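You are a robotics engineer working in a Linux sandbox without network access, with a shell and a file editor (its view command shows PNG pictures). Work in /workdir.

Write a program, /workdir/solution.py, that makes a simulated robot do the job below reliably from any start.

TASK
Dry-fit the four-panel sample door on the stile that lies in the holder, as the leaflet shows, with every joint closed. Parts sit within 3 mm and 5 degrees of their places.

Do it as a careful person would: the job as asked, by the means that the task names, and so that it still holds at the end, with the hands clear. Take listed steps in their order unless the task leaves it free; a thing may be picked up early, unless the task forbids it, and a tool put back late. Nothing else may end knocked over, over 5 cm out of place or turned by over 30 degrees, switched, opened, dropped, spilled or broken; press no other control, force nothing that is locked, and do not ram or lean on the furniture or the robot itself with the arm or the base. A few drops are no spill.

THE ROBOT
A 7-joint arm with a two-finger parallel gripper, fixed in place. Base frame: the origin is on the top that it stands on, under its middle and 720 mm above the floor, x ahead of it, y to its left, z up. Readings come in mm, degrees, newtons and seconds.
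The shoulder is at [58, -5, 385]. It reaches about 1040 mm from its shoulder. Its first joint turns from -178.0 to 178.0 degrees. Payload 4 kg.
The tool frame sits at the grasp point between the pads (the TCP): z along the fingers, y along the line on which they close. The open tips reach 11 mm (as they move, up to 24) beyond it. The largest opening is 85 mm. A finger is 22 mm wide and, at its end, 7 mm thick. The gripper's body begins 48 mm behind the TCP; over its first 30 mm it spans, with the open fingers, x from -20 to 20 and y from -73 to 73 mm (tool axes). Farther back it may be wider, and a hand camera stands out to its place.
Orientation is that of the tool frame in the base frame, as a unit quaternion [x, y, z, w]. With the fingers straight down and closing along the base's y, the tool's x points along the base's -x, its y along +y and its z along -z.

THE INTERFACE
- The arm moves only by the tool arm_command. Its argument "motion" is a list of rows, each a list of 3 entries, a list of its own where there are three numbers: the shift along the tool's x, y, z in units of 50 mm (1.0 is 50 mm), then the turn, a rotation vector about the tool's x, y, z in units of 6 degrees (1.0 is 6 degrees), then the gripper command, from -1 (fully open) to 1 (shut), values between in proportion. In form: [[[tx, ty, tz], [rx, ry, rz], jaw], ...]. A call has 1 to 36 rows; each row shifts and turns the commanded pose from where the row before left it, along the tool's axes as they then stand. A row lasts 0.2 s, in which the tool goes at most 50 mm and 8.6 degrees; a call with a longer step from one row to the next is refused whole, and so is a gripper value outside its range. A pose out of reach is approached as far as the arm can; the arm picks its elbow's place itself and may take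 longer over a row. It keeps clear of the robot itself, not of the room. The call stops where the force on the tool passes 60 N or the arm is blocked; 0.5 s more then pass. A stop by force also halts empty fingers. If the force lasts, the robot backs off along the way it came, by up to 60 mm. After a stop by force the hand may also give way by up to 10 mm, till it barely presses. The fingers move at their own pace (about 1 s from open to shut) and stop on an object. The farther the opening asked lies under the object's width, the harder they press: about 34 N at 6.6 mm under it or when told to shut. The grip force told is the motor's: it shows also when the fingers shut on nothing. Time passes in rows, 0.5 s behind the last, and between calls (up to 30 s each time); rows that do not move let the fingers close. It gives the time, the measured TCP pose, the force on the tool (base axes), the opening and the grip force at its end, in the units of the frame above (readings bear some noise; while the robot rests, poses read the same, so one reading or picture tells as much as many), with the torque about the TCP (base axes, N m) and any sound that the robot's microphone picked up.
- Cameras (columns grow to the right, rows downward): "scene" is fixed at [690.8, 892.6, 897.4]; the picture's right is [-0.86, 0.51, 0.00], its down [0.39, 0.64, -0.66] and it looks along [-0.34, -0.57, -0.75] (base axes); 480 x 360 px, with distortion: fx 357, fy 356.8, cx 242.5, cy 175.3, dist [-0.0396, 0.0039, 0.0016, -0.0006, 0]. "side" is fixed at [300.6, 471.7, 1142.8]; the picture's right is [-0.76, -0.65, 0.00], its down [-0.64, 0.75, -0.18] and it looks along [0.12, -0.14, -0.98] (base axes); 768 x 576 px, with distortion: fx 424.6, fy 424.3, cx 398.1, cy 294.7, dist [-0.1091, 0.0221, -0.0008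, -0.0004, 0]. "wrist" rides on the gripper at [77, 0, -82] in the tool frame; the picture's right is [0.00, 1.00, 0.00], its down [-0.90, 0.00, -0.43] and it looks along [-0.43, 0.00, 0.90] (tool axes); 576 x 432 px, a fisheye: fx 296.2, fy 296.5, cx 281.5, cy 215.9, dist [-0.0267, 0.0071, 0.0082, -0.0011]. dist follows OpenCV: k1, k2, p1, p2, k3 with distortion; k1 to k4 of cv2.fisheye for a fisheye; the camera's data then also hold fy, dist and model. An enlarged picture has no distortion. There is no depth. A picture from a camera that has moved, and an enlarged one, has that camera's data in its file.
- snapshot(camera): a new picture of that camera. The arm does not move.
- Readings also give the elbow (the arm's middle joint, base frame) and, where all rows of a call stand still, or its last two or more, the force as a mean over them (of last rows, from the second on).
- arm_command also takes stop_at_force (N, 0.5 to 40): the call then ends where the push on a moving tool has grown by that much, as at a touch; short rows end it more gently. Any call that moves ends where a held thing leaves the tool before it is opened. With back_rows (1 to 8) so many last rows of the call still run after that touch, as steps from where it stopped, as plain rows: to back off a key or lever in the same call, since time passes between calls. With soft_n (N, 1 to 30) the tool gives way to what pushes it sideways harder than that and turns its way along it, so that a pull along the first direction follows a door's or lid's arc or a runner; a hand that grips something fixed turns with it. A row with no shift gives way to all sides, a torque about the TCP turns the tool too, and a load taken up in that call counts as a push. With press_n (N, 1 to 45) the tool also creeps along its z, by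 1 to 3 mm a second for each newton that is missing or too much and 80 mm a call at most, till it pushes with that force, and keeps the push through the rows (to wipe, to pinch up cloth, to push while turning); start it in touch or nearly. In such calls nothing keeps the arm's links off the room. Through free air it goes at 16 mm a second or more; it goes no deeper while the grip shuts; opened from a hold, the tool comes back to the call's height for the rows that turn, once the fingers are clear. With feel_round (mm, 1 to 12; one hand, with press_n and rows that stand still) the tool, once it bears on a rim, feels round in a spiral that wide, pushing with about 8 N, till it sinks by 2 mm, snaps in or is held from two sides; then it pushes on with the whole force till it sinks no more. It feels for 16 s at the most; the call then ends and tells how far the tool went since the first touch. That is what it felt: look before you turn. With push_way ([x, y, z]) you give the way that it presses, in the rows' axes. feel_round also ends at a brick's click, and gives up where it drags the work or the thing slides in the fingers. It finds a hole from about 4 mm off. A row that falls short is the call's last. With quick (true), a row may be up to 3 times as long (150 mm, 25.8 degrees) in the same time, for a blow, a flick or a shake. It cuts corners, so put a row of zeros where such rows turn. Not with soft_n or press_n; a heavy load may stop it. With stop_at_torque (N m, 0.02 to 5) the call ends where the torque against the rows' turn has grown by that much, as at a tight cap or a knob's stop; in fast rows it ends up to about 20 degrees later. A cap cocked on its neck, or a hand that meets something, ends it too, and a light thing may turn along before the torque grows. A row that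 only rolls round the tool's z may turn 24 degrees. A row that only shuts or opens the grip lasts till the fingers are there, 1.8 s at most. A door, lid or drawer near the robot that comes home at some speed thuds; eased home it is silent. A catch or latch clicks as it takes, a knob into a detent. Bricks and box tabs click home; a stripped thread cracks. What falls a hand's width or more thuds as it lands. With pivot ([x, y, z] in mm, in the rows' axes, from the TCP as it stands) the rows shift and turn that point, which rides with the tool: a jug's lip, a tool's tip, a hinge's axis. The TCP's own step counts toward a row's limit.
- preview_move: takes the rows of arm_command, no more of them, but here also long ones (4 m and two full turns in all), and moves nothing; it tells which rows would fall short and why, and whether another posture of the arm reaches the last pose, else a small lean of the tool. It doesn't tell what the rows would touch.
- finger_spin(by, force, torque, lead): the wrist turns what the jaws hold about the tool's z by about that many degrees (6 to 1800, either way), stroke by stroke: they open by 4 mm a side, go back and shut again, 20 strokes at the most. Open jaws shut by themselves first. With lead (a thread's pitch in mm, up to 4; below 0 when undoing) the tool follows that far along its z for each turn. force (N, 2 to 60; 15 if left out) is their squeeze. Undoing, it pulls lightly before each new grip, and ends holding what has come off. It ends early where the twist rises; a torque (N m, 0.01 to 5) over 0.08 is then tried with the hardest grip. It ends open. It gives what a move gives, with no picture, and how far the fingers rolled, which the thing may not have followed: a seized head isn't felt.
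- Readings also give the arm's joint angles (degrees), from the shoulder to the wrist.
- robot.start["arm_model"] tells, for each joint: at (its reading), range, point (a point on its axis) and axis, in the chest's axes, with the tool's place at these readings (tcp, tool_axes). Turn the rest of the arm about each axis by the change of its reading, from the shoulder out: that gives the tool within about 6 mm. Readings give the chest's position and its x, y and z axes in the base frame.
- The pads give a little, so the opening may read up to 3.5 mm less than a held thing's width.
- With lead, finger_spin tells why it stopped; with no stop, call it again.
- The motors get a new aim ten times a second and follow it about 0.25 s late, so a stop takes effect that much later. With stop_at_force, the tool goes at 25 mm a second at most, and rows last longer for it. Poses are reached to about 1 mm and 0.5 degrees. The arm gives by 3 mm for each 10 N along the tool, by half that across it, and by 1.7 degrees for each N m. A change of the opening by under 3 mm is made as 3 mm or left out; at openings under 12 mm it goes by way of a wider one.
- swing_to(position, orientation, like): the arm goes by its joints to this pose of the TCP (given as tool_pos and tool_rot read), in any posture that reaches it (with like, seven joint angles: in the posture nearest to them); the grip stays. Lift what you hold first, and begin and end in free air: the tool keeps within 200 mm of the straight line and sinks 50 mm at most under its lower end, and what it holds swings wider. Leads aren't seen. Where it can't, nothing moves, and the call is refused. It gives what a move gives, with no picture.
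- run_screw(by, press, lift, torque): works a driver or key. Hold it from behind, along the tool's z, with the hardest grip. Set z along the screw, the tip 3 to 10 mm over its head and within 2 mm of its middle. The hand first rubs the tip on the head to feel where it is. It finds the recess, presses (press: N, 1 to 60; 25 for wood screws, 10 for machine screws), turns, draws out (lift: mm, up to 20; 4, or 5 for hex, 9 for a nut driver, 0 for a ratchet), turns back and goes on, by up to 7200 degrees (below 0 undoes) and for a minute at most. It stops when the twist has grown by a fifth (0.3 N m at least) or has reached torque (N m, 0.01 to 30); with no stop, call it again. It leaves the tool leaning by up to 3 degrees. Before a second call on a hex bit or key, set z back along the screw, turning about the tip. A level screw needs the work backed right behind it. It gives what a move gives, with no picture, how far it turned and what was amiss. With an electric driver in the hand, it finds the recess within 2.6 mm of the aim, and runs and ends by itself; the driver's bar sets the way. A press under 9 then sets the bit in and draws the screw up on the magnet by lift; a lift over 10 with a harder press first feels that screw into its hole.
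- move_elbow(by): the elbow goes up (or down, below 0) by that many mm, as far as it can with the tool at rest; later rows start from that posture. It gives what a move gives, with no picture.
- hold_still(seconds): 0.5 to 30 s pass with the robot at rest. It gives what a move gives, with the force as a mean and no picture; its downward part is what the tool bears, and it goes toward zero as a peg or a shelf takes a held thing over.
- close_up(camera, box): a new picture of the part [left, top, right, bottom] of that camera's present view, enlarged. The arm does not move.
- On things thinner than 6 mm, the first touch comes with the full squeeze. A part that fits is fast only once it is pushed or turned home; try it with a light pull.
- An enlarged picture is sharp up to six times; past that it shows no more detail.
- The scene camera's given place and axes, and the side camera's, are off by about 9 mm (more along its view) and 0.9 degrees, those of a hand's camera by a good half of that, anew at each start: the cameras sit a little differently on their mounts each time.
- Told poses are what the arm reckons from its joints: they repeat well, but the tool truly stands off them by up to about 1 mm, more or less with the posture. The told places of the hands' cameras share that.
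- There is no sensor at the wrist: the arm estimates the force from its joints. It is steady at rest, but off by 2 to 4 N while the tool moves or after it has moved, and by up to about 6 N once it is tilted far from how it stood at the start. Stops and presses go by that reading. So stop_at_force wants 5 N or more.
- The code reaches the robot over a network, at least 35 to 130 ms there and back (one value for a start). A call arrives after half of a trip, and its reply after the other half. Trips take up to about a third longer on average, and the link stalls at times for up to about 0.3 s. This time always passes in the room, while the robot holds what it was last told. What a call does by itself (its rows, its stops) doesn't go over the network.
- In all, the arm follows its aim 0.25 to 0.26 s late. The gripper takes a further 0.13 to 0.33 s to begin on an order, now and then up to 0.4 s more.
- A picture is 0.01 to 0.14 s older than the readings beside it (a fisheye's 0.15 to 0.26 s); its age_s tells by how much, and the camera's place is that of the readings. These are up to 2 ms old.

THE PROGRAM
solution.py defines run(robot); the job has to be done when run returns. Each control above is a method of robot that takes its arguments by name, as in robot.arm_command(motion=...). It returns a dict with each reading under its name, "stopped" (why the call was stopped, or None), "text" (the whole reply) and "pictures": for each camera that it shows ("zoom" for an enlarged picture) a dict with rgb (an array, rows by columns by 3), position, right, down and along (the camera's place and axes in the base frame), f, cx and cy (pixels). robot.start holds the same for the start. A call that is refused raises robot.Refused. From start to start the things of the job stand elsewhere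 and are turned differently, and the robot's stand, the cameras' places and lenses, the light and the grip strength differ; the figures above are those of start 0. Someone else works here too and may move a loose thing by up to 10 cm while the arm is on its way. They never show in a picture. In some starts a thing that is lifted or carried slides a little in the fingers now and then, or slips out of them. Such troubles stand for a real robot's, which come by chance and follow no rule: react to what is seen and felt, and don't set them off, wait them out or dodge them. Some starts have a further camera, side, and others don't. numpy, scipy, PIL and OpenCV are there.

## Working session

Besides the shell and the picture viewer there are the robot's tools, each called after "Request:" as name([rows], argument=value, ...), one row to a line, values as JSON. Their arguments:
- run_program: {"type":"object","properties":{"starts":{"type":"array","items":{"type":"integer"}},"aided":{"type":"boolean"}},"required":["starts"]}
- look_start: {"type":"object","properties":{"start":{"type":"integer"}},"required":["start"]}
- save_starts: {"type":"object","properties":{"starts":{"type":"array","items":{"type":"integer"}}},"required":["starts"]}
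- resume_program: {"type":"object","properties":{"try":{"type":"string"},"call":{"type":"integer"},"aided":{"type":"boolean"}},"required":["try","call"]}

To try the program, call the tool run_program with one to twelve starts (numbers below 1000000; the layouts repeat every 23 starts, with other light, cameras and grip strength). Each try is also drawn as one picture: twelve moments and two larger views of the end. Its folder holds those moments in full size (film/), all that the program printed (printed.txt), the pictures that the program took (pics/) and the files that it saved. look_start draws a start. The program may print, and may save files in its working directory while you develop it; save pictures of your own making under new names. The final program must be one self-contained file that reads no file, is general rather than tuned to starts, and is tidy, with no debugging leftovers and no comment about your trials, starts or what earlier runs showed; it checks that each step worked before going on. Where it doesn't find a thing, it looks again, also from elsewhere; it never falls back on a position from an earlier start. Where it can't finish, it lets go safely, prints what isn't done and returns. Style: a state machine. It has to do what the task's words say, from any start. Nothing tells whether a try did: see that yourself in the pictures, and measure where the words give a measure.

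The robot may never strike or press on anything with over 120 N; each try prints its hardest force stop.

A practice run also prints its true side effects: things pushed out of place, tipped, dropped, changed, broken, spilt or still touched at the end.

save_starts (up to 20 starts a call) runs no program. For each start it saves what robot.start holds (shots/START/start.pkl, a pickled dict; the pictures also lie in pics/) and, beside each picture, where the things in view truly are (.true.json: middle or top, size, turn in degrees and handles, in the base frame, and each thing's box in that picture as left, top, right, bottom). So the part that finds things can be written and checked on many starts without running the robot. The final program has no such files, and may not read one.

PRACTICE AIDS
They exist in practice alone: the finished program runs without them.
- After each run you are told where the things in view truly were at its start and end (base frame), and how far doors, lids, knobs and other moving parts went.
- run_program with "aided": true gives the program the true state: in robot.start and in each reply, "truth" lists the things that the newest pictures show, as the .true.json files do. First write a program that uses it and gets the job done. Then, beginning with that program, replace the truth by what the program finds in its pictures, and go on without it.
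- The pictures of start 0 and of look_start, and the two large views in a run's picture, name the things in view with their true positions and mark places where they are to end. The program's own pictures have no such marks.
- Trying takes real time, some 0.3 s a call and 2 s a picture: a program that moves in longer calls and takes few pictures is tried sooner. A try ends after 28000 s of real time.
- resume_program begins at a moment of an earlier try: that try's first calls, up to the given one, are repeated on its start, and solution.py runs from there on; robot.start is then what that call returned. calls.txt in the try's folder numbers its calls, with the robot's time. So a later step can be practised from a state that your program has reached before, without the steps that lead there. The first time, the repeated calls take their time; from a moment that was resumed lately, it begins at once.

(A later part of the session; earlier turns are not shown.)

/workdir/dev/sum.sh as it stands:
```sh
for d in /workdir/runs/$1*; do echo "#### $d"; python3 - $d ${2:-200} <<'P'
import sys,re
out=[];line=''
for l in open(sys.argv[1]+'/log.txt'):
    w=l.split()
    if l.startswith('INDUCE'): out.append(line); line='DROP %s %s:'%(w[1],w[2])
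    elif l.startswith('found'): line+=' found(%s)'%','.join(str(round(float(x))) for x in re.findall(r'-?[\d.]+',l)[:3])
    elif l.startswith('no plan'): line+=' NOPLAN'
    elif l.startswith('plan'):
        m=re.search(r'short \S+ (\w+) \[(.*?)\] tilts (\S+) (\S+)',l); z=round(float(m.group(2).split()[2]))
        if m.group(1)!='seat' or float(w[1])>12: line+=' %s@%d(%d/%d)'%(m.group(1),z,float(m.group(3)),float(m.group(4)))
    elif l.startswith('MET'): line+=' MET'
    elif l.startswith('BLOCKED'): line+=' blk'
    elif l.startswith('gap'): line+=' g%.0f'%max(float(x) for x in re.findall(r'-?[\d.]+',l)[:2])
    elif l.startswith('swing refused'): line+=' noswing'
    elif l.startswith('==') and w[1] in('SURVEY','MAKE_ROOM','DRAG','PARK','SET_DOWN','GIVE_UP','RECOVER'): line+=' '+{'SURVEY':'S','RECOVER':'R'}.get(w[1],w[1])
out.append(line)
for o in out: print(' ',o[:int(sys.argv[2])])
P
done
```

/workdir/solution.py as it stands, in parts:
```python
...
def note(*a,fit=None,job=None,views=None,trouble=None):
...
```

```bash
cd /workdir && sh dev/sum.sh 043 300; grep -n -B22 -A25 "^MET" runs/043_start91/log.txt | cut -c1-330
```

```text
#### /workdir/runs/043_start22
   S g-0 g-0 g0 seat@79(15/14) g0 seat@79(29/29) g1 g0 g0 g0 g1 g1 g2
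#### /workdir/runs/043_start68
   S g-1 g-1 g-1 seat@79(15/15) g0 seat@79(30/30) g0 g-0 g-0 g1 g0 g4 g3
#### /workdir/runs/043_start91
   S g-0 g-0 g-1 seat@79(14/14) g0 seat@79(19/19) g0 g0 S seat@121(0/0) MET R S seat@121(11/11) g0 g0 g0 g1 g0
326-swing [ 12.6   14.1    0.   102.56  12.42  67.27  68.48] [14.3, 14.0, 2.4, 102.6, 11.8, 67.2, 69.3] None [-0.11 -0.4  -0.23 -0.02  0.01  0.03]
327-   fit [-0.8  -0.1   1.46  0.04  0.05 -0.14] sup [0.99 1.   0.99 1.   0.99 1.  ] seen [ 16. 126.  19. 117.  11.  62.] score 1.0 #94
328-== GRASP long muntin (step 4) 547.2 [13.5, 30.6, 1.5, 116.8, 17.8, 37.4, 59.5]
329-   fit [ 1.08 -0.14 -0.28 -0.   -0.01  1.43] sup [0.02 0.34 0.15 0.34 0.06 0.27] seen [ 19. 169.  24. 139.  19.  66.] score 0.29 #95
330-== SURVEY long muntin (step 4) 553.2 [25.1, 44.6, 2.2, 113.0, 18.7, 29.2, 45.9]
331-swing [ -13.12    2.6     0.    109.35   19.32   76.   -116.18] [-3.5, 2.4, 10.3, 109.5, 19.0, 75.9, -115.4] None [ 0.03 -0.21  0.02 -0.11  0.08 -0.01]
332-swing [-16.31   0.12   0.   116.48 -25.06  78.5  126.21] [-8.6, -0.1, 8.0, 116.7, -25.0, 78.6, 126.4] None [-0.31 -0.17 -0.37 -0.02 -0.05 -0.01]
333-swing [41.93  2.8   0.   99.79  0.01 85.41  0.05] [36.9, 3.0, -5.2, 99.6, 0.3, 85.5, -0.2] None [-0.17 -0.47  0.42 -0.08 -0.14 -0.08]
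334-survey #96
335-place [(0.99, array([1.  , 0.99]), 1151), (0.99, array([1.  , 0.98]), 1150), (0.75, array([0.95, 0.28]), 1060), (0.99, array([1.  , 0.98]), 1151)]
336-place [(0.94, array([0.92, 0.95]), 3264), (0.94, array([0.92, 0.95]), 3263), (0.94, array([0.92, 0.95]), 3261), (0.94, array([0.92, 0.95]), 3262)]
337-slots [[0.92, 0.59, 0.64, 0.69], [0.46, 0.38, 0.49, 0.91]]
338-place [(1.0, array([1., 1.]), 1224), (1.0, array([1., 1.]), 1224), (0.78, array([0.27, 0.82]), 1219), (0.87, array([0.41, 0.9 ]), 1242), (0.77, array([0.4 , 0.81]), 1226)]
339-place [(0.71, array([0.57, 0.73]), 433), (0.98, array([0.96, 0.98]), 1339)]
340-[('long muntin (step 4)', [397.6, 160.9, 12.1, 0.1, 0.1, 88.0]), ('short panel (step 5)', [407.1, 575.4, 45.9, 0.2, 0.4, 76.5]), ('long panel (step 5)', [231.6, 617.6, 45.7, -0.1, -0.4, 76.6]), ('top stile (step 6)', [358.6, 216.4, 18.0, 0.1, -0.3, 87.9])]
341-== CHOOSE long muntin (step 4) 596.2 [62.6, 37.6, -11.0, 55.3, 7.5, 75.5, -4.2]
342-== APPROACH long muntin (step 4) 596.2 [62.6, 37.6, -11.0, 55.3, 7.5, 75.5, -4.2]
343-plan 24.9 [ 45.   0.  18. 180.   0.   0.] 1 26.0 open 31.0 aside 0 short 0 seat [264. 305. 121.   0.   0.  90.] tilts 0.13197369292778774 0.009053144779334782
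344-swing [  30.63   15.13    0.     99.9    -0.09   65.08 -122.62] [31.0, 15.1, 0.9, 99.9, -0.4, 65.0, -121.9] None [ 0.02 -0.06 -0.12  0.05 -0.07 -0.07]
345-   fit [ 0.35  0.49  3.07 -0.09  0.13 -0.18] sup [0.99 0.99 0.99 1.   0.99 0.98] seen [ 20. 200.  30. 183.  14.  66.] score 0.99 #97
346-== GRASP long muntin (step 4) 616.8 [31.4, 30.5, 1.3, 114.6, -1.5, 35.0, -120.9]
347-   fit [ 0.18 -0.33 -0.85 -0.05  0.06 -0.03] sup [0.99 0.99 0.97 1.   0.97 0.98] seen [ 21. 177.  19. 145.  18.  69.] score 0.99 #98
348:MET [  0.3   0.  -25.2   0.    0.1   0. ] [ 0.4 -1.4 -0.8] stopped in row 6: the force on the tool changed by as much as was asked; the commanded pose now lies on the row's line, as far along as the tool got
349-TROUBLE Trouble('the hand met something on its way down')
350-== RECOVER long muntin (step 4) 625.5 [18.7, 46.2, 0.3, 124.2, -2.1, 9.9, -108.7]
351-== SURVEY long muntin (step 4) 633.1 [20.2, 10.1, 1.9, 106.4, -0.5, 63.5, -110.3]
352-swing [ -43.13    2.23    0.    114.3    25.5    77.96 -124.88] [-32.7, 1.7, 11.0, 114.8, 25.4, 77.6, -124.4] None [ 0.7   0.45  0.06  0.19 -0.08  0.12]
353-swing [  86.74    3.43    0.    104.73   12.04   75.14 -107.62] [78.0, 3.8, -9.2, 104.3, 12.7, 75.5, -108.2] None [-0.03  0.3  -0.1  -0.12  0.1  -0.  ]
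354-swing [79.48 18.59  0.   85.54 -0.01 63.86  0.04] [77.9, 18.6, -1.9, 85.6, 0.5, 63.7, -0.3] None [-0.03 -0.29 -0.2   0.13  0.06 -0.03]
355-survey #99
356-place [(1.0, array([1., 1.]), 570), (1.0, array([1., 1.]), 570), (1.0, array([1., 1.]), 570), (0.75, array([0.87, 0.18]), 620)]
357-place [(0.86, array([0.94, 0.84]), 2790), (0.86, array([0.94, 0.84]), 2788), (0.86, array([0.94, 0.84]), 2788), (0.86, array([0.94, 0.84]), 2787)]
358-slots [[0.85, 0.4, 0.54, 0.6], [0.47, 0.45, 0.39, 0.78]]
359-place [(0.98, array([0.93, 0.98]), 994), (0.98, array([0.93, 0.98]), 991)]
360-place [(0.96, array([0.84, 0.97]), 371)]
361-[('long muntin (step 4)', [399.9, 160.4, 13.7, -0.1, 0.4, -91.7]), ('short panel (step 5)', [409.9, 575.8, 43.1, -0.6, -0.3, 76.5]), ('long panel (step 5)', [234.6, 618.5, 42.4, -0.4, -0.2, 76.2]), ('top stile (step 6)', [361.3, 215.6, 17.2, -0.3, -0.4, 87.9])]
362-== CHOOSE long muntin (step 4) 656.3 [78.2, 18.8, -1.8, 85.3, 1.0, 64.0, -0.7]
363-== APPROACH long muntin (step 4) 656.3 [78.2, 18.8, -1.8, 85.3, 1.0, 64.0, -0.7]
364-plan 21.7 [ 29.   0.  17. 179.   0. -19.] 1 26.0 open 31.0 aside 0 short 0 seat [264. 305. 121.   0.   0.  90.] tilts 11.850210818713881 11.9996641523362
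365-swing [ 26.18  13.68   0.   102.99  11.03  69.54  57.76] [27.6, 13.6, 2.3, 102.9, 10.4, 69.5, 58.5] None [-0.05  0.31 -0.65  0.06  0.15  0.32]
366-   fit [-1.05  1.58  0.36  0.    0.06 -0.57] sup [0.99 1.   0.99 1.   0.99 1.  ] seen [ 16. 126.  19. 118.  11.  62.] score 1.0 #100
367-== GRASP long muntin (step 4) 671.0 [27.9, 30.0, 2.7, 117.6, 14.4, 38.9, 51.3]
368-   fit [ 0.36  0.47  0.22 -0.13  0.27 -0.01] sup [0.99 0.98 1.   0.99 1.   0.95] seen [ 19. 151.  23. 119.  19.  62.] score 0.99 #101
369-opening 25.9 force [-1.53  0.27  0.06] off [-0.01  0.37  0.23 -0.11 -0.17 -0.25]
370-   fit [-0.42 -0.13  0.42 -0.05  0.01  0.15] sup [0.9  0.98 0.93 1.   0.9  0.97] seen [ 18. 106.  29.  69.  16.  60.] score 0.98 #102
371-   in hand [-0.32  0.4   0.55  0.01 -0.16 -0.12]
372-== CARRY long muntin (step 4) 684.9 [38.5, 48.5, 2.9, 110.9, 15.3, 29.2, 37.7]
373-== ALIGN long muntin (step 4) 689.1 [59.6, 27.8, -4.6, 98.5, 8.2, 65.0, 22.4]
```

View /workdir/runs/043_start91/film.png

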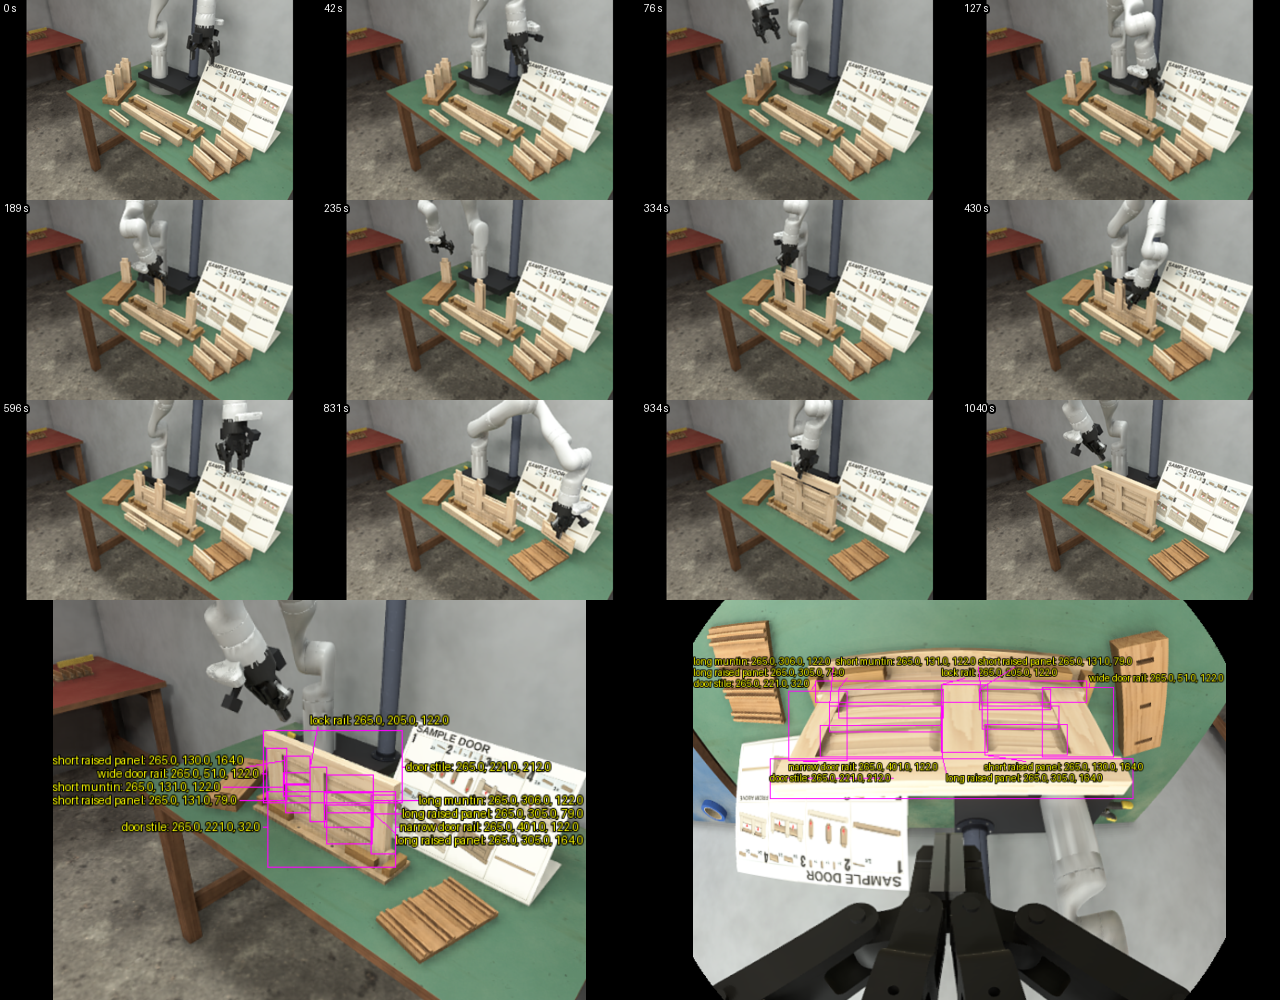

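```bash
cd /workdir && python3 dev/final.py && cp solution.py dev/final_v2.py && md5sum solution.py && grep -c "note(" solution.py
```

```text
2383 lines; long: []
435ae967c542beabd4fb9947f0844ebc  solution.py
0
```

Request:
run_program(starts=[114,115,116,117,118,119,120,121,122,123,124,125])

```text
start 114: the program ran to its end; ended at 973 s after 539 calls; force stops 0; side effects: none; picture: runs/044_start114/film.png
truly, at the start (base frame, mm): door stile middle [360.0, 216.0, 20.0], turned 88.0 degrees; wide door rail middle [170.0, -187.0, 104.0], turned 117.0 degrees; lock rail middle [349.0, -97.0, 104.0], turned 117.0 degrees; narrow door rail middle [259.0, -142.0, 104.0], turned 117.0 degrees; short raised panel middle [408.0, 574.0, 47.0], turned 77.0 degrees; short raised panel middle [291.0, 602.0, 47.0], turned 77.0 degrees; short muntin middle [433.0, 307.0, 15.0], turned 100.0 degrees; long raised panel middle [350.0, 588.0, 47.0], turned 77.0 degrees; long raised panel middle [233.0, 616.0, 47.0], turned 77.0 degrees; long muntin middle [434.0, 76.0, 15.0], turned 86.0 degrees; door stile middle [265.0, 220.0, 32.0], turned 90.0 degrees
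truly, at the end (base frame, mm): door stile middle [265.0, 220.0, 212.0], turned 90.0 degrees; wide door rail middle [265.0, 50.0, 122.0], turned 90.0 degrees; lock rail middle [265.0, 205.0, 122.0], turned 90.0 degrees; narrow door rail middle [265.0, 401.0, 122.0], turned 90.0 degrees; short raised panel middle [265.0, 130.0, 79.0], turned -90.0 degrees; short raised panel middle [265.0, 130.0, 164.0], turned -90.0 degrees; short muntin middle [265.0, 130.0, 122.0], turned 90.0 degrees; long raised panel middle [265.0, 305.0, 79.0], turned -90.0 degrees; long raised panel middle [265.0, 305.0, 164.0], turned 90.0 degrees; long muntin middle [265.0, 306.0, 122.0], turned 90.0 degrees; door stile middle [265.0, 220.0, 32.0], turned 90.0 degrees
The door is fitted, with every joint closed.

start 115: the program ran to its end; ended at 1048 s after 541 calls; force stops 0; side effects: none; picture: runs/044_start115/film.png
truly, at the start (base frame, mm): door stile middle [368.0, 292.0, 20.0], turned 93.0 degrees; wide door rail middle [223.0, -103.0, 104.0], turned 92.0 degrees; lock rail middle [423.0, -96.0, 104.0], turned 92.0 degrees; narrow door rail middle [323.0, -99.0, 104.0], turned 92.0 degrees; short raised panel middle [395.0, 632.0, 47.0], turned 101.0 degrees; short raised panel middle [277.0, 609.0, 47.0], turned 101.0 degrees; short muntin middle [433.0, 411.0, 15.0], turned 85.0 degrees; long raised panel middle [336.0, 621.0, 47.0], turned 101.0 degrees; long raised panel middle [218.0, 597.0, 47.0], turned 101.0 degrees; long muntin middle [428.0, 190.0, 15.0], turned 95.0 degrees; door stile middle [265.0, 270.0, 32.0], turned 90.0 degrees; leaflet middle [45.0, 552.0, 133.0], turned 97.0 degrees; panel stand middle [306.0, 615.0, 10.0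], turned 101.0 degrees
truly, at the end (base frame, mm): door stile middle [265.0, 270.0, 212.0], turned 90.0 degrees; wide door rail middle [266.0, 100.0, 122.0], turned 90.0 degrees; lock rail middle [265.0, 256.0, 122.0], turned 90.0 degrees; narrow door rail middle [265.0, 451.0, 122.0], turned 90.0 degrees; short raised panel middle [265.0, 181.0, 79.0], turned -90.0 degrees; short raised panel middle [265.0, 181.0, 164.0], turned -90.0 degrees; short muntin middle [265.0, 181.0, 122.0], turned 90.0 degrees; long raised panel middle [265.0, 355.0, 164.0], turned -90.0 degrees; long raised panel middle [265.0, 356.0, 79.0], turned 90.0 degrees; long muntin middle [265.0, 356.0, 122.0], turned 90.0 degrees; door stile middle [265.0, 270.0, 32.0], turned 90.0 degrees
GRASP: the arm stopped short: stopped in row 8: the held thing left the tool; the commanded pose is now the measured one
The door is fitted, with every joint closed.

start 116: the program ran to its end; ended at 426 s after 273 calls; force stops 0; side effects: pd panel short0 is still touched; picture: runs/044_start116/film.png
truly, at the start (base frame, mm): door stile middle [369.0, 289.0, 20.0], turned 91.0 degrees; wide door rail middle [181.0, -120.0, 104.0], turned 118.0 degrees; lock rail middle [357.0, -25.0, 104.0], turned 118.0 degrees; narrow door rail middle [269.0, -72.0, 104.0], turned 118.0 degrees; short raised panel middle [363.0, 677.0, 47.0], turned 113.0 degrees; short raised panel middle [253.0, 629.0, 47.0], turned 113.0 degrees; short muntin middle [423.0, 445.0, 15.0], turned 96.0 degrees; long raised panel middle [308.0, 653.0, 47.0], turned 113.0 degrees; long raised panel middle [198.0, 606.0, 47.0], turned 113.0 degrees; long muntin middle [431.0, 228.0, 15.0], turned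 89.0 degrees; door stile middle [265.0, 270.0, 32.0], turned 90.0 degrees; leaflet middle [-27.0, 541.0, 133.0], turned 93.0 degrees; panel stand middle [280.0, 641.0, 10.0], turned 113.0 degrees
truly, at the end (base frame, mm): door stile middle [369.0, 289.0, 20.0], turned 91.0 degrees; wide door rail middle [265.0, 100.0, 122.0], turned 90.0 degrees; lock rail middle [265.0, 255.0, 122.0], turned 91.0 degrees; narrow door rail middle [265.0, 450.0, 122.0], turned 90.0 degrees; short raised panel middle [262.0, 263.0, 270.0], turned -61.0 degrees; short raised panel middle [253.0, 629.0, 47.0], turned 113.0 degrees; short muntin middle [423.0, 445.0, 15.0], turned 96.0 degrees; long raised panel middle [308.0, 653.0, 47.0], turned 113.0 degrees; long raised panel middle [198.0, 606.0, 47.0], turned 113.0 degrees; long muntin middle [431.0, 228.0, 15.0], turned 89.0 degrees; door stile middle [265.0, 270.0, 32.0], turned 90.0 degrees; rail block middle [269.0, -72.0, 17.0], turned 118.0 degrees
CARRY: the arm stopped short: it could not follow
CARRY: the arm stopped short: it could not follow
CARRY: the arm stopped short: it could not follow
CARRY: the arm stopped short: it could not follow
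SET_DOWN: the arm stopped short: it could not follow
CARRY: the arm stopped short: it could not follow
CARRY: the arm stopped short: it could not follow
CARRY: the arm stopped short: it could not follow
SET_DOWN: the arm stopped short: it could not follow
CARRY: the arm stopped short: it could not follow
CARRY: the arm stopped short: it could not follow
CARRY: the arm stopped short: it could not follow
SET_DOWN: the arm stopped short: it could not follow
CARRY: the arm stopped short: it could not follow
CARRY: the arm stopped short: it could not follow
CARRY: the arm stopped short: it could not follow
SET_DOWN: the arm stopped short: it could not follow
CARRY: the arm stopped short: it could not follow
CARRY: the arm stopped short: it could not follow
CARRY: the arm stopped short: it could not follow
SET_DOWN: the arm stopped short: it could not follow
CARRY: the arm stopped short: it could not follow
CARRY: the arm stopped short: it could not follow
CARRY: the arm stopped short: it could not follow
SET_DOWN: the arm stopped short: it could not follow
CARRY: the arm stopped short: it could not follow
CARRY: the arm stopped short: it could not follow
CARRY: the arm stopped short: it could not follow
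SET_DOWN: the arm stopped short: it could not follow
CARRY: the arm stopped short: it could not follow
CARRY: the arm stopped short: it could not follow
GIVE_UP: the arm stopped short: it could not follow
CLEAR: the arm stopped short: it could not follow
Not done, still to fit: short panel (step 3), long panel (step 3), short muntin (step 4), long muntin (step 4), short panel (step 5), long panel (step 5), top stile (step 6).

start 117: the program ran to its end; ended at 900 s after 493 calls; force stops 0; side effects: none; picture: runs/044_start117/film.png
truly, at the start (base frame, mm): door stile middle [365.0, -145.0, 20.0], turned 47.0 degrees; wide door rail middle [-55.0, -218.0, 104.0], turned 53.0 degrees; lock rail middle [105.0, -338.0, 104.0], turned 53.0 degrees; narrow door rail middle [25.0, -278.0, 104.0], turned 53.0 degrees; short raised panel middle [684.0, 148.0, 47.0], turned 61.0 degrees; short raised panel middle [579.0, 207.0, 47.0], turned 61.0 degrees; short muntin middle [537.0, -75.0, 15.0], turned 43.0 degrees; long raised panel middle [631.0, 178.0, 47.0], turned 61.0 degrees; long raised panel middle [526.0, 236.0, 47.0], turned 61.0 degrees; long muntin middle [341.0, -262.0, 15.0], turned 49.0 degrees; door stile middle [308.0, -67.0, 32.0], turned 45.0 degrees
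truly, at the end (base frame, mm): door stile middle [309.0, -67.0, 212.0], turned 45.0 degrees; wide door rail middle [188.0, -187.0, 122.0], turned 45.0 degrees; lock rail middle [298.0, -78.0, 122.0], turned 45.0 degrees; narrow door rail middle [435.0, 60.0, 122.0], turned 45.0 degrees; short raised panel middle [244.0, -131.0, 164.0], turned -135.0 degrees; short raised panel middle [245.0, -130.0, 79.0], turned 45.0 degrees; short muntin middle [244.0, -131.0, 122.0], turned 45.0 degrees; long raised panel middle [368.0, -7.0, 164.0], turned 45.0 degrees; long raised panel middle [369.0, -7.0, 79.0], turned 45.0 degrees; long muntin middle [368.0, -7.0, 122.0], turned -135.0 degrees; door stile middle [308.0, -67.0, 32.0], turned 45.0 degrees
The door is fitted, with every joint closed.

start 118: the program ran to its end; ended at 976 s after 525 calls; force stops 0; side effects: none; picture: runs/044_start118/film.png
truly, at the start (base frame, mm): door stile middle [349.0, 273.0, 20.0], turned 91.0 degrees; wide door rail middle [186.0, -90.0, 104.0], turned 84.0 degrees; lock rail middle [385.0, -110.0, 104.0], turned 84.0 degrees; narrow door rail middle [285.0, -100.0, 104.0], turned 84.0 degrees; short raised panel middle [372.0, 652.0, 47.0], turned 104.0 degrees; short raised panel middle [255.0, 623.0, 47.0], turned 104.0 degrees; short muntin middle [413.0, 388.0, 15.0], turned 92.0 degrees; long raised panel middle [313.0, 638.0, 47.0], turned 104.0 degrees; long raised panel middle [197.0, 608.0, 47.0], turned 104.0 degrees; long muntin middle [422.0, 146.0, 15.0], turned 89.0 degrees; door stile middle [265.0, 270.0, 32.0], turned 90.0 degrees; leaflet middle [11.0, 597.0, 133.0], turned 81.0 degrees; panel stand middle [284.0, 630.0, 10.0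], turned 104.0 degrees
truly, at the end (base frame, mm): door stile middle [265.0, 269.0, 212.0], turned 90.0 degrees; wide door rail middle [265.0, 100.0, 122.0], turned 90.0 degrees; lock rail middle [265.0, 255.0, 122.0], turned 90.0 degrees; narrow door rail middle [265.0, 450.0, 122.0], turned 90.0 degrees; short raised panel middle [265.0, 179.0, 164.0], turned -90.0 degrees; short raised panel middle [265.0, 179.0, 79.0], turned -90.0 degrees; short muntin middle [265.0, 180.0, 122.0], turned 90.0 degrees; long raised panel middle [265.0, 355.0, 164.0], turned -90.0 degrees; long raised panel middle [265.0, 355.0, 79.0], turned -90.0 degrees; long muntin middle [265.0, 355.0, 122.0], turned 90.0 degrees; door stile middle [265.0, 270.0, 32.0], turned 90.0 degrees
The door is fitted, with every joint closed.

start 119: the program ran to its end; ended at 1082 s after 596 calls; force stops 0; side effects: none; picture: runs/044_start119/film.png
truly, at the start (base frame, mm): door stile middle [367.0, 257.0, 20.0], turned 88.0 degrees; wide door rail middle [178.0, -50.0, 104.0], turned 68.0 degrees; lock rail middle [364.0, -125.0, 104.0], turned 68.0 degrees; narrow door rail middle [271.0, -88.0, 104.0], turned 68.0 degrees; short raised panel middle [355.0, 624.0, 47.0], turned 82.0 degrees; short raised panel middle [237.0, 641.0, 47.0], turned 82.0 degrees; short muntin middle [448.0, 425.0, 15.0], turned 88.0 degrees; long raised panel middle [296.0, 633.0, 47.0], turned 82.0 degrees; long raised panel middle [177.0, 650.0, 47.0], turned 82.0 degrees; long muntin middle [438.0, 151.0, 15.0], turned 87.0 degrees; door stile middle [265.0, 270.0, 32.0], turned 90.0 degrees
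truly, at the end (base frame, mm): door stile middle [266.0, 270.0, 212.0], turned 90.0 degrees; wide door rail middle [266.0, 100.0, 122.0], turned 90.0 degrees; lock rail middle [266.0, 255.0, 122.0], turned 90.0 degrees; narrow door rail middle [266.0, 450.0, 122.0], turned 90.0 degrees; short raised panel middle [266.0, 180.0, 164.0], turned -90.0 degrees; short raised panel middle [265.0, 180.0, 79.0], turned -90.0 degrees; short muntin middle [265.0, 180.0, 122.0], turned 90.0 degrees; long raised panel middle [266.0, 355.0, 164.0], turned 90.0 degrees; long raised panel middle [265.0, 355.0, 79.0], turned -90.0 degrees; long muntin middle [266.0, 354.0, 122.0], turned 90.0 degrees; door stile middle [265.0, 269.0, 32.0], turned 90.0 degrees
The door is fitted, with every joint closed.

start 120: the program ran to its end; ended at 2034 s after 886 calls; force stops 0; side effects: none; picture: runs/044_start120/film.png
truly, at the start (base frame, mm): door stile middle [370.0, -136.0, 20.0], turned 44.0 degrees; wide door rail middle [-38.0, -240.0, 104.0], turned 63.0 degrees; lock rail middle [141.0, -330.0, 104.0], turned 63.0 degrees; narrow door rail middle [51.0, -285.0, 104.0], turned 63.0 degrees; short raised panel middle [611.0, 60.0, 47.0], turned 14.0 degrees; short raised panel middle [582.0, 176.0, 47.0], turned 14.0 degrees; short muntin middle [484.0, -108.0, 15.0], turned 38.0 degrees; long raised panel middle [596.0, 118.0, 47.0], turned 14.0 degrees; long raised panel middle [567.0, 235.0, 47.0], turned 14.0 degrees; long muntin middle [357.0, -240.0, 15.0], turned 34.0 degrees; door stile middle [308.0, -67.0, 32.0], turned 45.0 degrees; rail block middle [51.0, -285.0, 17.0], turned 63.0 degrees
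truly, at the end (base frame, mm): door stile middle [370.0, -136.0, 20.0], turned 44.0 degrees; wide door rail middle [188.0, -187.0, 122.0], turned 45.0 degrees; lock rail middle [298.0, -77.0, 122.0], turned 45.0 degrees; narrow door rail middle [436.0, 61.0, 122.0], turned 45.0 degrees; short raised panel middle [611.0, 60.0, 47.0], turned 14.0 degrees; short raised panel middle [245.0, -130.0, 79.0], turned -135.0 degrees; short muntin middle [484.0, -108.0, 15.0], turned 38.0 degrees; long raised panel middle [369.0, -6.0, 79.0], turned -135.0 degrees; long raised panel middle [369.0, -6.0, 150.0], turned -135.0 degrees; long muntin middle [357.0, -240.0, 15.0], turned 34.0 degrees; door stile middle [308.0, -67.0, 32.0], turned 45.0 degrees; leaflet middle [309.0, 292.0, 133.0], turned 58.0 degrees; panel stand middle [589.0, 147.0, 10.0], turned 14.0 degrees
Not done, still to fit: long panel (step 3), short muntin (step 4), long muntin (step 4), short panel (step 5), long panel (step 5), top stile (step 6).

start 121: the program ran to its end; ended at 1509 s after 747 calls; force stops 0; side effects: none; picture: runs/044_start121/film.png
truly, at the start (base frame, mm): door stile middle [365.0, 259.0, 20.0], turned 92.0 degrees; wide door rail middle [204.0, -123.0, 104.0], turned 111.0 degrees; lock rail middle [390.0, -50.0, 104.0], turned 111.0 degrees; narrow door rail middle [297.0, -87.0, 104.0], turned 111.0 degrees; short raised panel middle [332.0, 587.0, 47.0], turned 82.0 degrees; short raised panel middle [213.0, 604.0, 47.0], turned 82.0 degrees; short muntin middle [429.0, 444.0, 15.0], turned 80.0 degrees; long raised panel middle [272.0, 595.0, 47.0], turned 82.0 degrees; long raised panel middle [153.0, 613.0, 47.0], turned 82.0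 degrees; long muntin middle [425.0, 206.0, 15.0], turned 84.0 degrees; door stile middle [265.0, 270.0, 32.0], turned 90.0 degrees; panel stand middle [243.0, 600.0, 10.0], turned 82.0 degrees; leaflet middle [-41.0, 554.0, 133.0], turned 95.0 degrees
truly, at the end (base frame, mm): door stile middle [265.0, 270.0, 212.0], turned 90.0 degrees; wide door rail middle [265.0, 100.0, 122.0], turned 90.0 degrees; lock rail middle [265.0, 255.0, 122.0], turned 90.0 degrees; narrow door rail middle [265.0, 450.0, 122.0], turned 90.0 degrees; short raised panel middle [265.0, 181.0, 164.0], turned -90.0 degrees; short raised panel middle [265.0, 181.0, 79.0], turned -90.0 degrees; short muntin middle [265.0, 180.0, 122.0], turned 90.0 degrees; long raised panel middle [265.0, 356.0, 79.0], turned -90.0 degrees; long raised panel middle [265.0, 356.0, 164.0], turned 90.0 degrees; long muntin middle [265.0, 356.0, 122.0], turned 90.0 degrees; door stile middle [265.0, 270.0, 32.0], turned 90.0 degrees
CARRY: the arm stopped short: stopped in row 12: the held thing left the tool; the commanded pose is now the measured one
CARRY: the arm stopped short: stopped in row 9: the held thing left the tool; the commanded pose is now the measured one
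The door is fitted, with every joint closed.

start 122: the program ran to its end; ended at 976 s after 575 calls; force stops 0; side effects: none; picture: runs/044_start122/film.png
truly, at the start (base frame, mm): door stile middle [388.0, -142.0, 20.0], turned 45.0 degrees; wide door rail middle [-54.0, -225.0, 104.0], turned 59.0 degrees; lock rail middle [117.0, -330.0, 104.0], turned 59.0 degrees; narrow door rail middle [31.0, -278.0, 104.0], turned 59.0 degrees; short raised panel middle [624.0, 156.0, 47.0], turned 68.0 degrees; short raised panel middle [513.0, 202.0, 47.0], turned 68.0 degrees; short muntin middle [530.0, -84.0, 15.0], turned 35.0 degrees; long raised panel middle [569.0, 179.0, 47.0], turned 68.0 degrees; long raised panel middle [458.0, 224.0, 47.0], turned 68.0 degrees; long muntin middle [369.0, -231.0, 15.0], turned 47.0 degrees; door stile middle [308.0, -67.0, 32.0], turned 45.0 degrees; rail block middle [31.0, -278.0, 17.0], turned 59.0 degrees
truly, at the end (base frame, mm): door stile middle [308.0, -67.0, 212.0], turned 45.0 degrees; wide door rail middle [187.0, -187.0, 122.0], turned 45.0 degrees; lock rail middle [297.0, -78.0, 122.0], turned 45.0 degrees; narrow door rail middle [435.0, 61.0, 122.0], turned 45.0 degrees; short raised panel middle [244.0, -131.0, 164.0], turned 45.0 degrees; short raised panel middle [244.0, -131.0, 79.0], turned 45.0 degrees; short muntin middle [244.0, -130.0, 122.0], turned 45.0 degrees; long raised panel middle [367.0, -7.0, 164.0], turned 45.0 degrees; long raised panel middle [367.0, -7.0, 79.0], turned 45.0 degrees; long muntin middle [368.0, -6.0, 122.0], turned -135.0 degrees; door stile middle [308.0, -67.0, 32.0], turned 45.0 degrees
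The door is fitted, with every joint closed.

start 123: the program ran to its end; ended at 890 s after 515 calls; force stops 0; side effects: none; picture: runs/044_start123/film.png
truly, at the start (base frame, mm): door stile middle [357.0, 260.0, 20.0], turned 89.0 degrees; wide door rail middle [189.0, -48.0, 104.0], turned 91.0 degrees; lock rail middle [389.0, -45.0, 104.0], turned 91.0 degrees; narrow door rail middle [289.0, -46.0, 104.0], turned 91.0 degrees; short raised panel middle [346.0, 654.0, 47.0], turned 87.0 degrees; short raised panel middle [226.0, 661.0, 47.0], turned 87.0 degrees; short muntin middle [429.0, 420.0, 15.0], turned 74.0 degrees; long raised panel middle [286.0, 658.0, 47.0], turned 87.0 degrees; long raised panel middle [166.0, 665.0, 47.0], turned 87.0 degrees; long muntin middle [430.0, 237.0, 15.0], turned 93.0 degrees; door stile middle [265.0, 270.0, 32.0], turned 90.0 degrees; panel stand middle [256.0, 659.0, 10.0], turned 87.0 degrees; leaflet middle [17.0, 509.0, 133.0], turned 89.0 degrees
truly, at the end (base frame, mm): door stile middle [265.0, 270.0, 212.0], turned 90.0 degrees; wide door rail middle [265.0, 100.0, 122.0], turned 90.0 degrees; lock rail middle [265.0, 255.0, 122.0], turned 90.0 degrees; narrow door rail middle [265.0, 450.0, 122.0], turned 90.0 degrees; short raised panel middle [265.0, 180.0, 164.0], turned -90.0 degrees; short raised panel middle [265.0, 180.0, 79.0], turned -90.0 degrees; short muntin middle [265.0, 180.0, 122.0], turned 90.0 degrees; long raised panel middle [265.0, 354.0, 79.0], turned -90.0 degrees; long raised panel middle [265.0, 355.0, 164.0], turned 90.0 degrees; long muntin middle [265.0, 355.0, 122.0], turned 90.0 degrees; door stile middle [265.0, 270.0, 32.0], turned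 90.0 degrees
The door is fitted, with every joint closed.

start 124: the program ran to its end; ended at 903 s after 500 calls; force stops 0; side effects: none; picture: runs/044_start124/film.png
truly, at the start (base frame, mm): door stile middle [363.0, 268.0, 20.0], turned 94.0 degrees; wide door rail middle [171.0, -198.0, 104.0], turned 117.0 degrees; lock rail middle [350.0, -107.0, 104.0], turned 117.0 degrees; narrow door rail middle [261.0, -153.0, 104.0], turned 117.0 degrees; short raised panel middle [394.0, 585.0, 47.0], turned 78.0 degrees; short raised panel middle [277.0, 611.0, 47.0], turned 78.0 degrees; short muntin middle [427.0, 344.0, 15.0], turned 92.0 degrees; long raised panel middle [335.0, 598.0, 47.0], turned 78.0 degrees; long raised panel middle [218.0, 623.0, 47.0], turned 78.0 degrees; long muntin middle [424.0, 153.0, 15.0], turned 86.0 degrees; door stile middle [265.0, 220.0, 32.0], turned 90.0 degrees; rail block middle [261.0, -153.0, 17.0], turned 117.0 degrees
truly, at the end (base frame, mm): door stile middle [265.0, 221.0, 212.0], turned 90.0 degrees; wide door rail middle [265.0, 51.0, 122.0], turned 90.0 degrees; lock rail middle [265.0, 206.0, 122.0], turned 90.0 degrees; narrow door rail middle [265.0, 401.0, 122.0], turned 90.0 degrees; short raised panel middle [265.0, 130.0, 164.0], turned -90.0 degrees; short raised panel middle [265.0, 130.0, 79.0], turned -90.0 degrees; short muntin middle [265.0, 130.0, 122.0], turned 90.0 degrees; long raised panel middle [265.0, 305.0, 164.0], turned 90.0 degrees; long raised panel middle [265.0, 306.0, 79.0], turned -90.0 degrees; long muntin middle [265.0, 305.0, 122.0], turned 90.0 degrees; door stile middle [265.0, 220.0, 32.0], turned 90.0 degrees
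The door is fitted, with every joint closed.

start 125: the program ran to its end; ended at 944 s after 536 calls; force stops 0; side effects: none; picture: runs/044_start125/film.png
truly, at the start (base frame, mm): door stile middle [366.0, 314.0, 20.0], turned 88.0 degrees; wide door rail middle [205.0, -72.0, 104.0], turned 75.0 degrees; lock rail middle [398.0, -123.0, 104.0], turned 75.0 degrees; narrow door rail middle [302.0, -98.0, 104.0], turned 75.0 degrees; short raised panel middle [361.0, 657.0, 47.0], turned 86.0 degrees; short raised panel middle [242.0, 666.0, 47.0], turned 86.0 degrees; short muntin middle [431.0, 382.0, 15.0], turned 91.0 degrees; long raised panel middle [302.0, 661.0, 47.0], turned 86.0 degrees; long raised panel middle [182.0, 670.0, 47.0], turned 86.0 degrees; long muntin middle [428.0, 137.0, 15.0], turned 98.0 degrees; door stile middle [265.0, 270.0, 32.0], turned 90.0 degrees; leaflet middle [-61.0, 552.0, 133.0], turned 89.0 degrees
truly, at the end (base frame, mm): door stile middle [265.0, 271.0, 212.0], turned 90.0 degrees; wide door rail middle [266.0, 101.0, 122.0], turned 90.0 degrees; lock rail middle [265.0, 256.0, 122.0], turned 90.0 degrees; narrow door rail middle [265.0, 451.0, 122.0], turned 90.0 degrees; short raised panel middle [265.0, 181.0, 164.0], turned -90.0 degrees; short raised panel middle [265.0, 181.0, 79.0], turned -90.0 degrees; short muntin middle [265.0, 181.0, 122.0], turned 90.0 degrees; long raised panel middle [265.0, 356.0, 79.0], turned -90.0 degrees; long raised panel middle [265.0, 355.0, 164.0], turned 90.0 degrees; long muntin middle [265.0, 356.0, 122.0], turned 90.0 degrees; door stile middle [265.0, 270.0, 32.0], turned 90.0 degrees
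FIND_DOOR: the arm stopped short: the arm was blocked (arm near the robot's body); the commanded pose is now the measured one
The door is fitted, with every joint closed.
```

View /workdir/runs/044_start116/film.png

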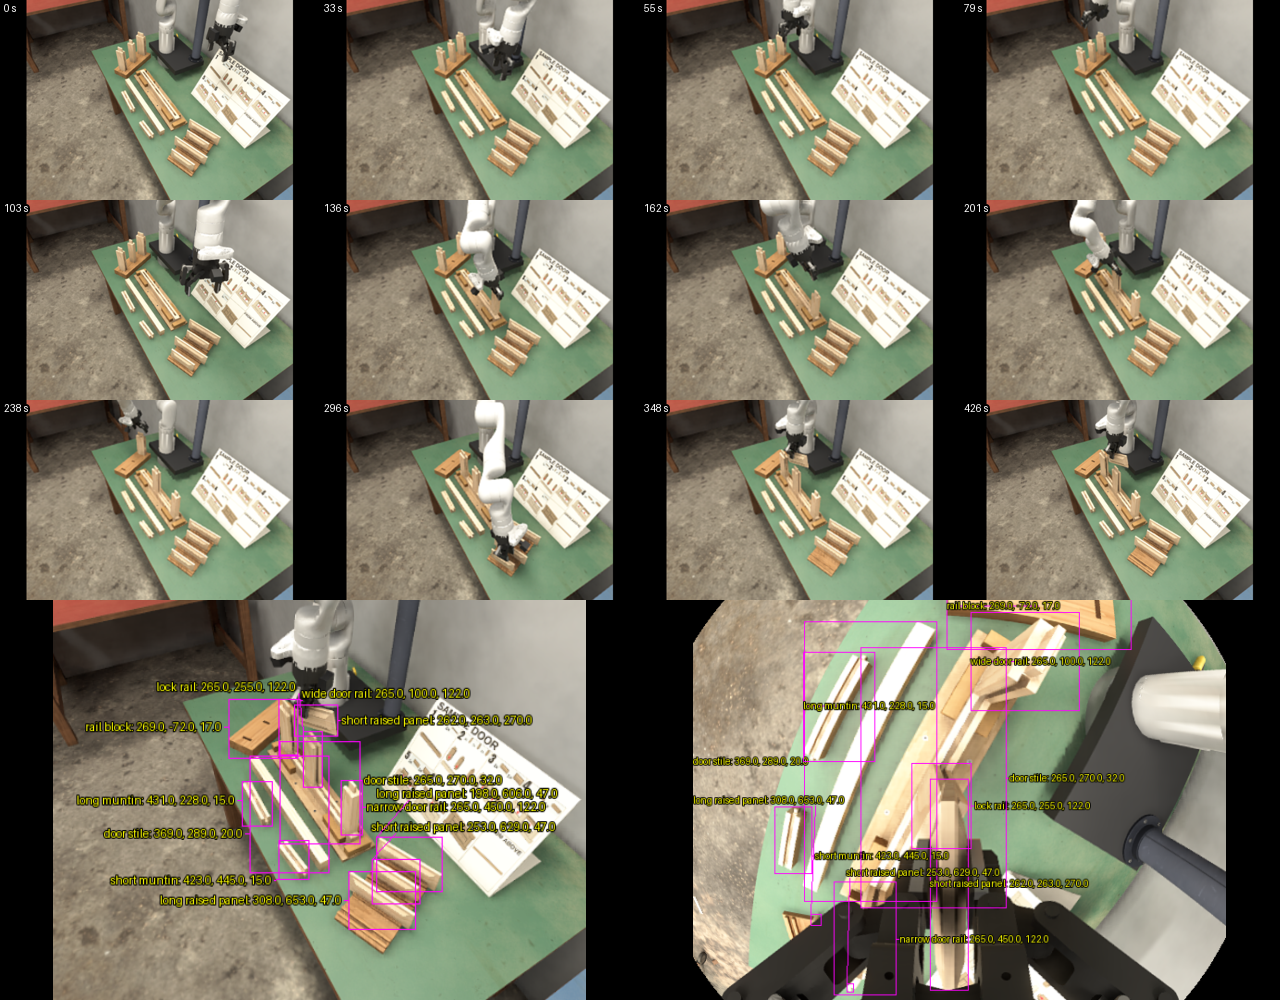

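View /workdir/runs/044_start120/film.png

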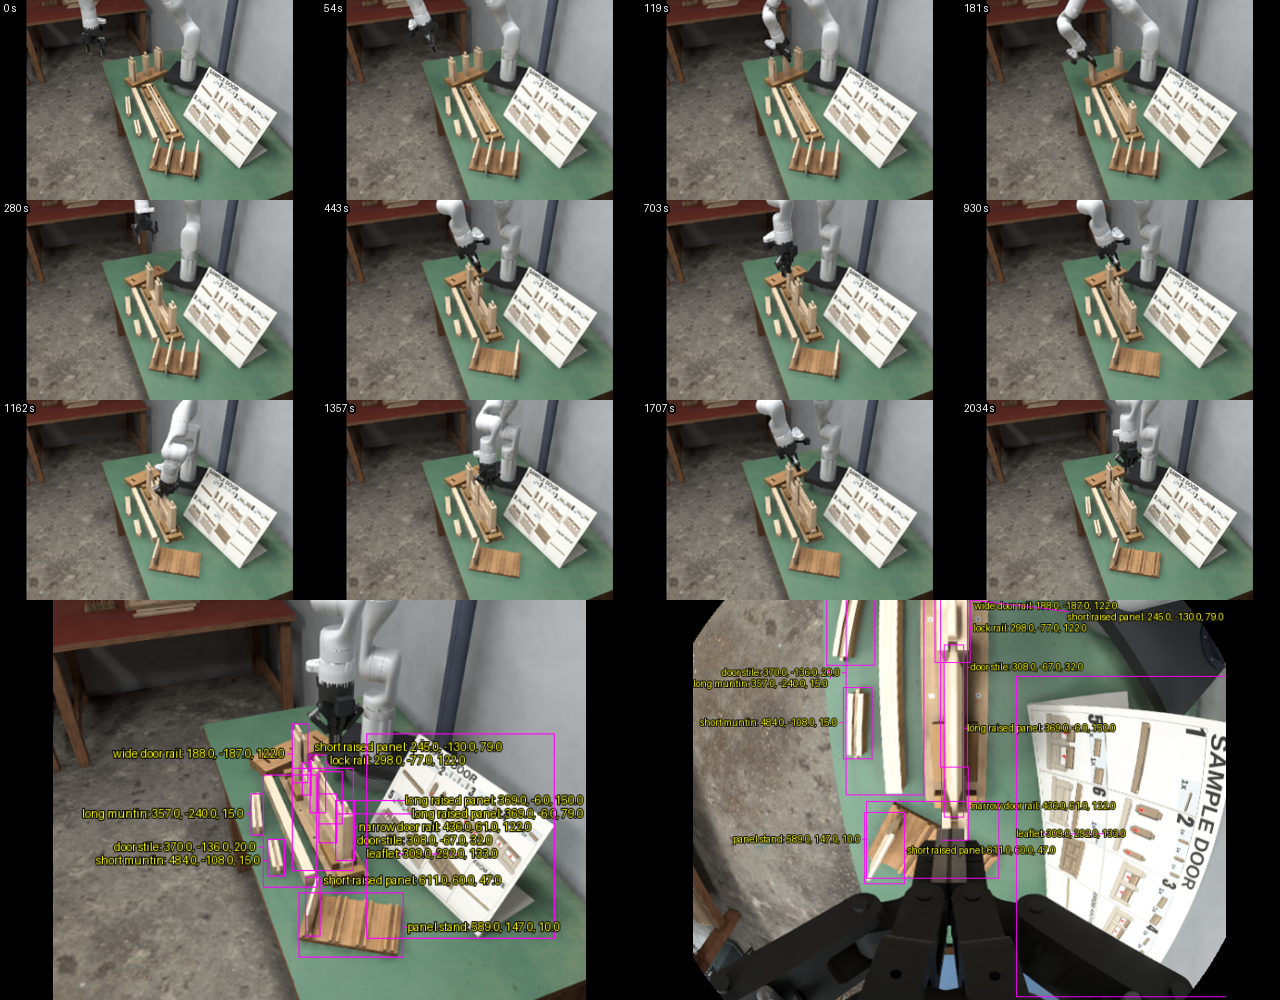

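Request:
save_starts(starts=[116,120,125,121,119])

```text
shots/116: start.pkl, pics/000_scene.true.json, pics/000_wrist.true.json, pics/000_side.true.json
shots/120: start.pkl, pics/000_scene.true.json, pics/000_wrist.true.json, pics/000_side.true.json
shots/125: start.pkl, pics/000_scene.true.json, pics/000_wrist.true.json, pics/000_side.true.json
shots/121: start.pkl, pics/000_scene.true.json, pics/000_wrist.true.json, pics/000_side.true.json
shots/119: start.pkl, pics/000_scene.true.json, pics/000_wrist.true.json, pics/000_side.true.json
```

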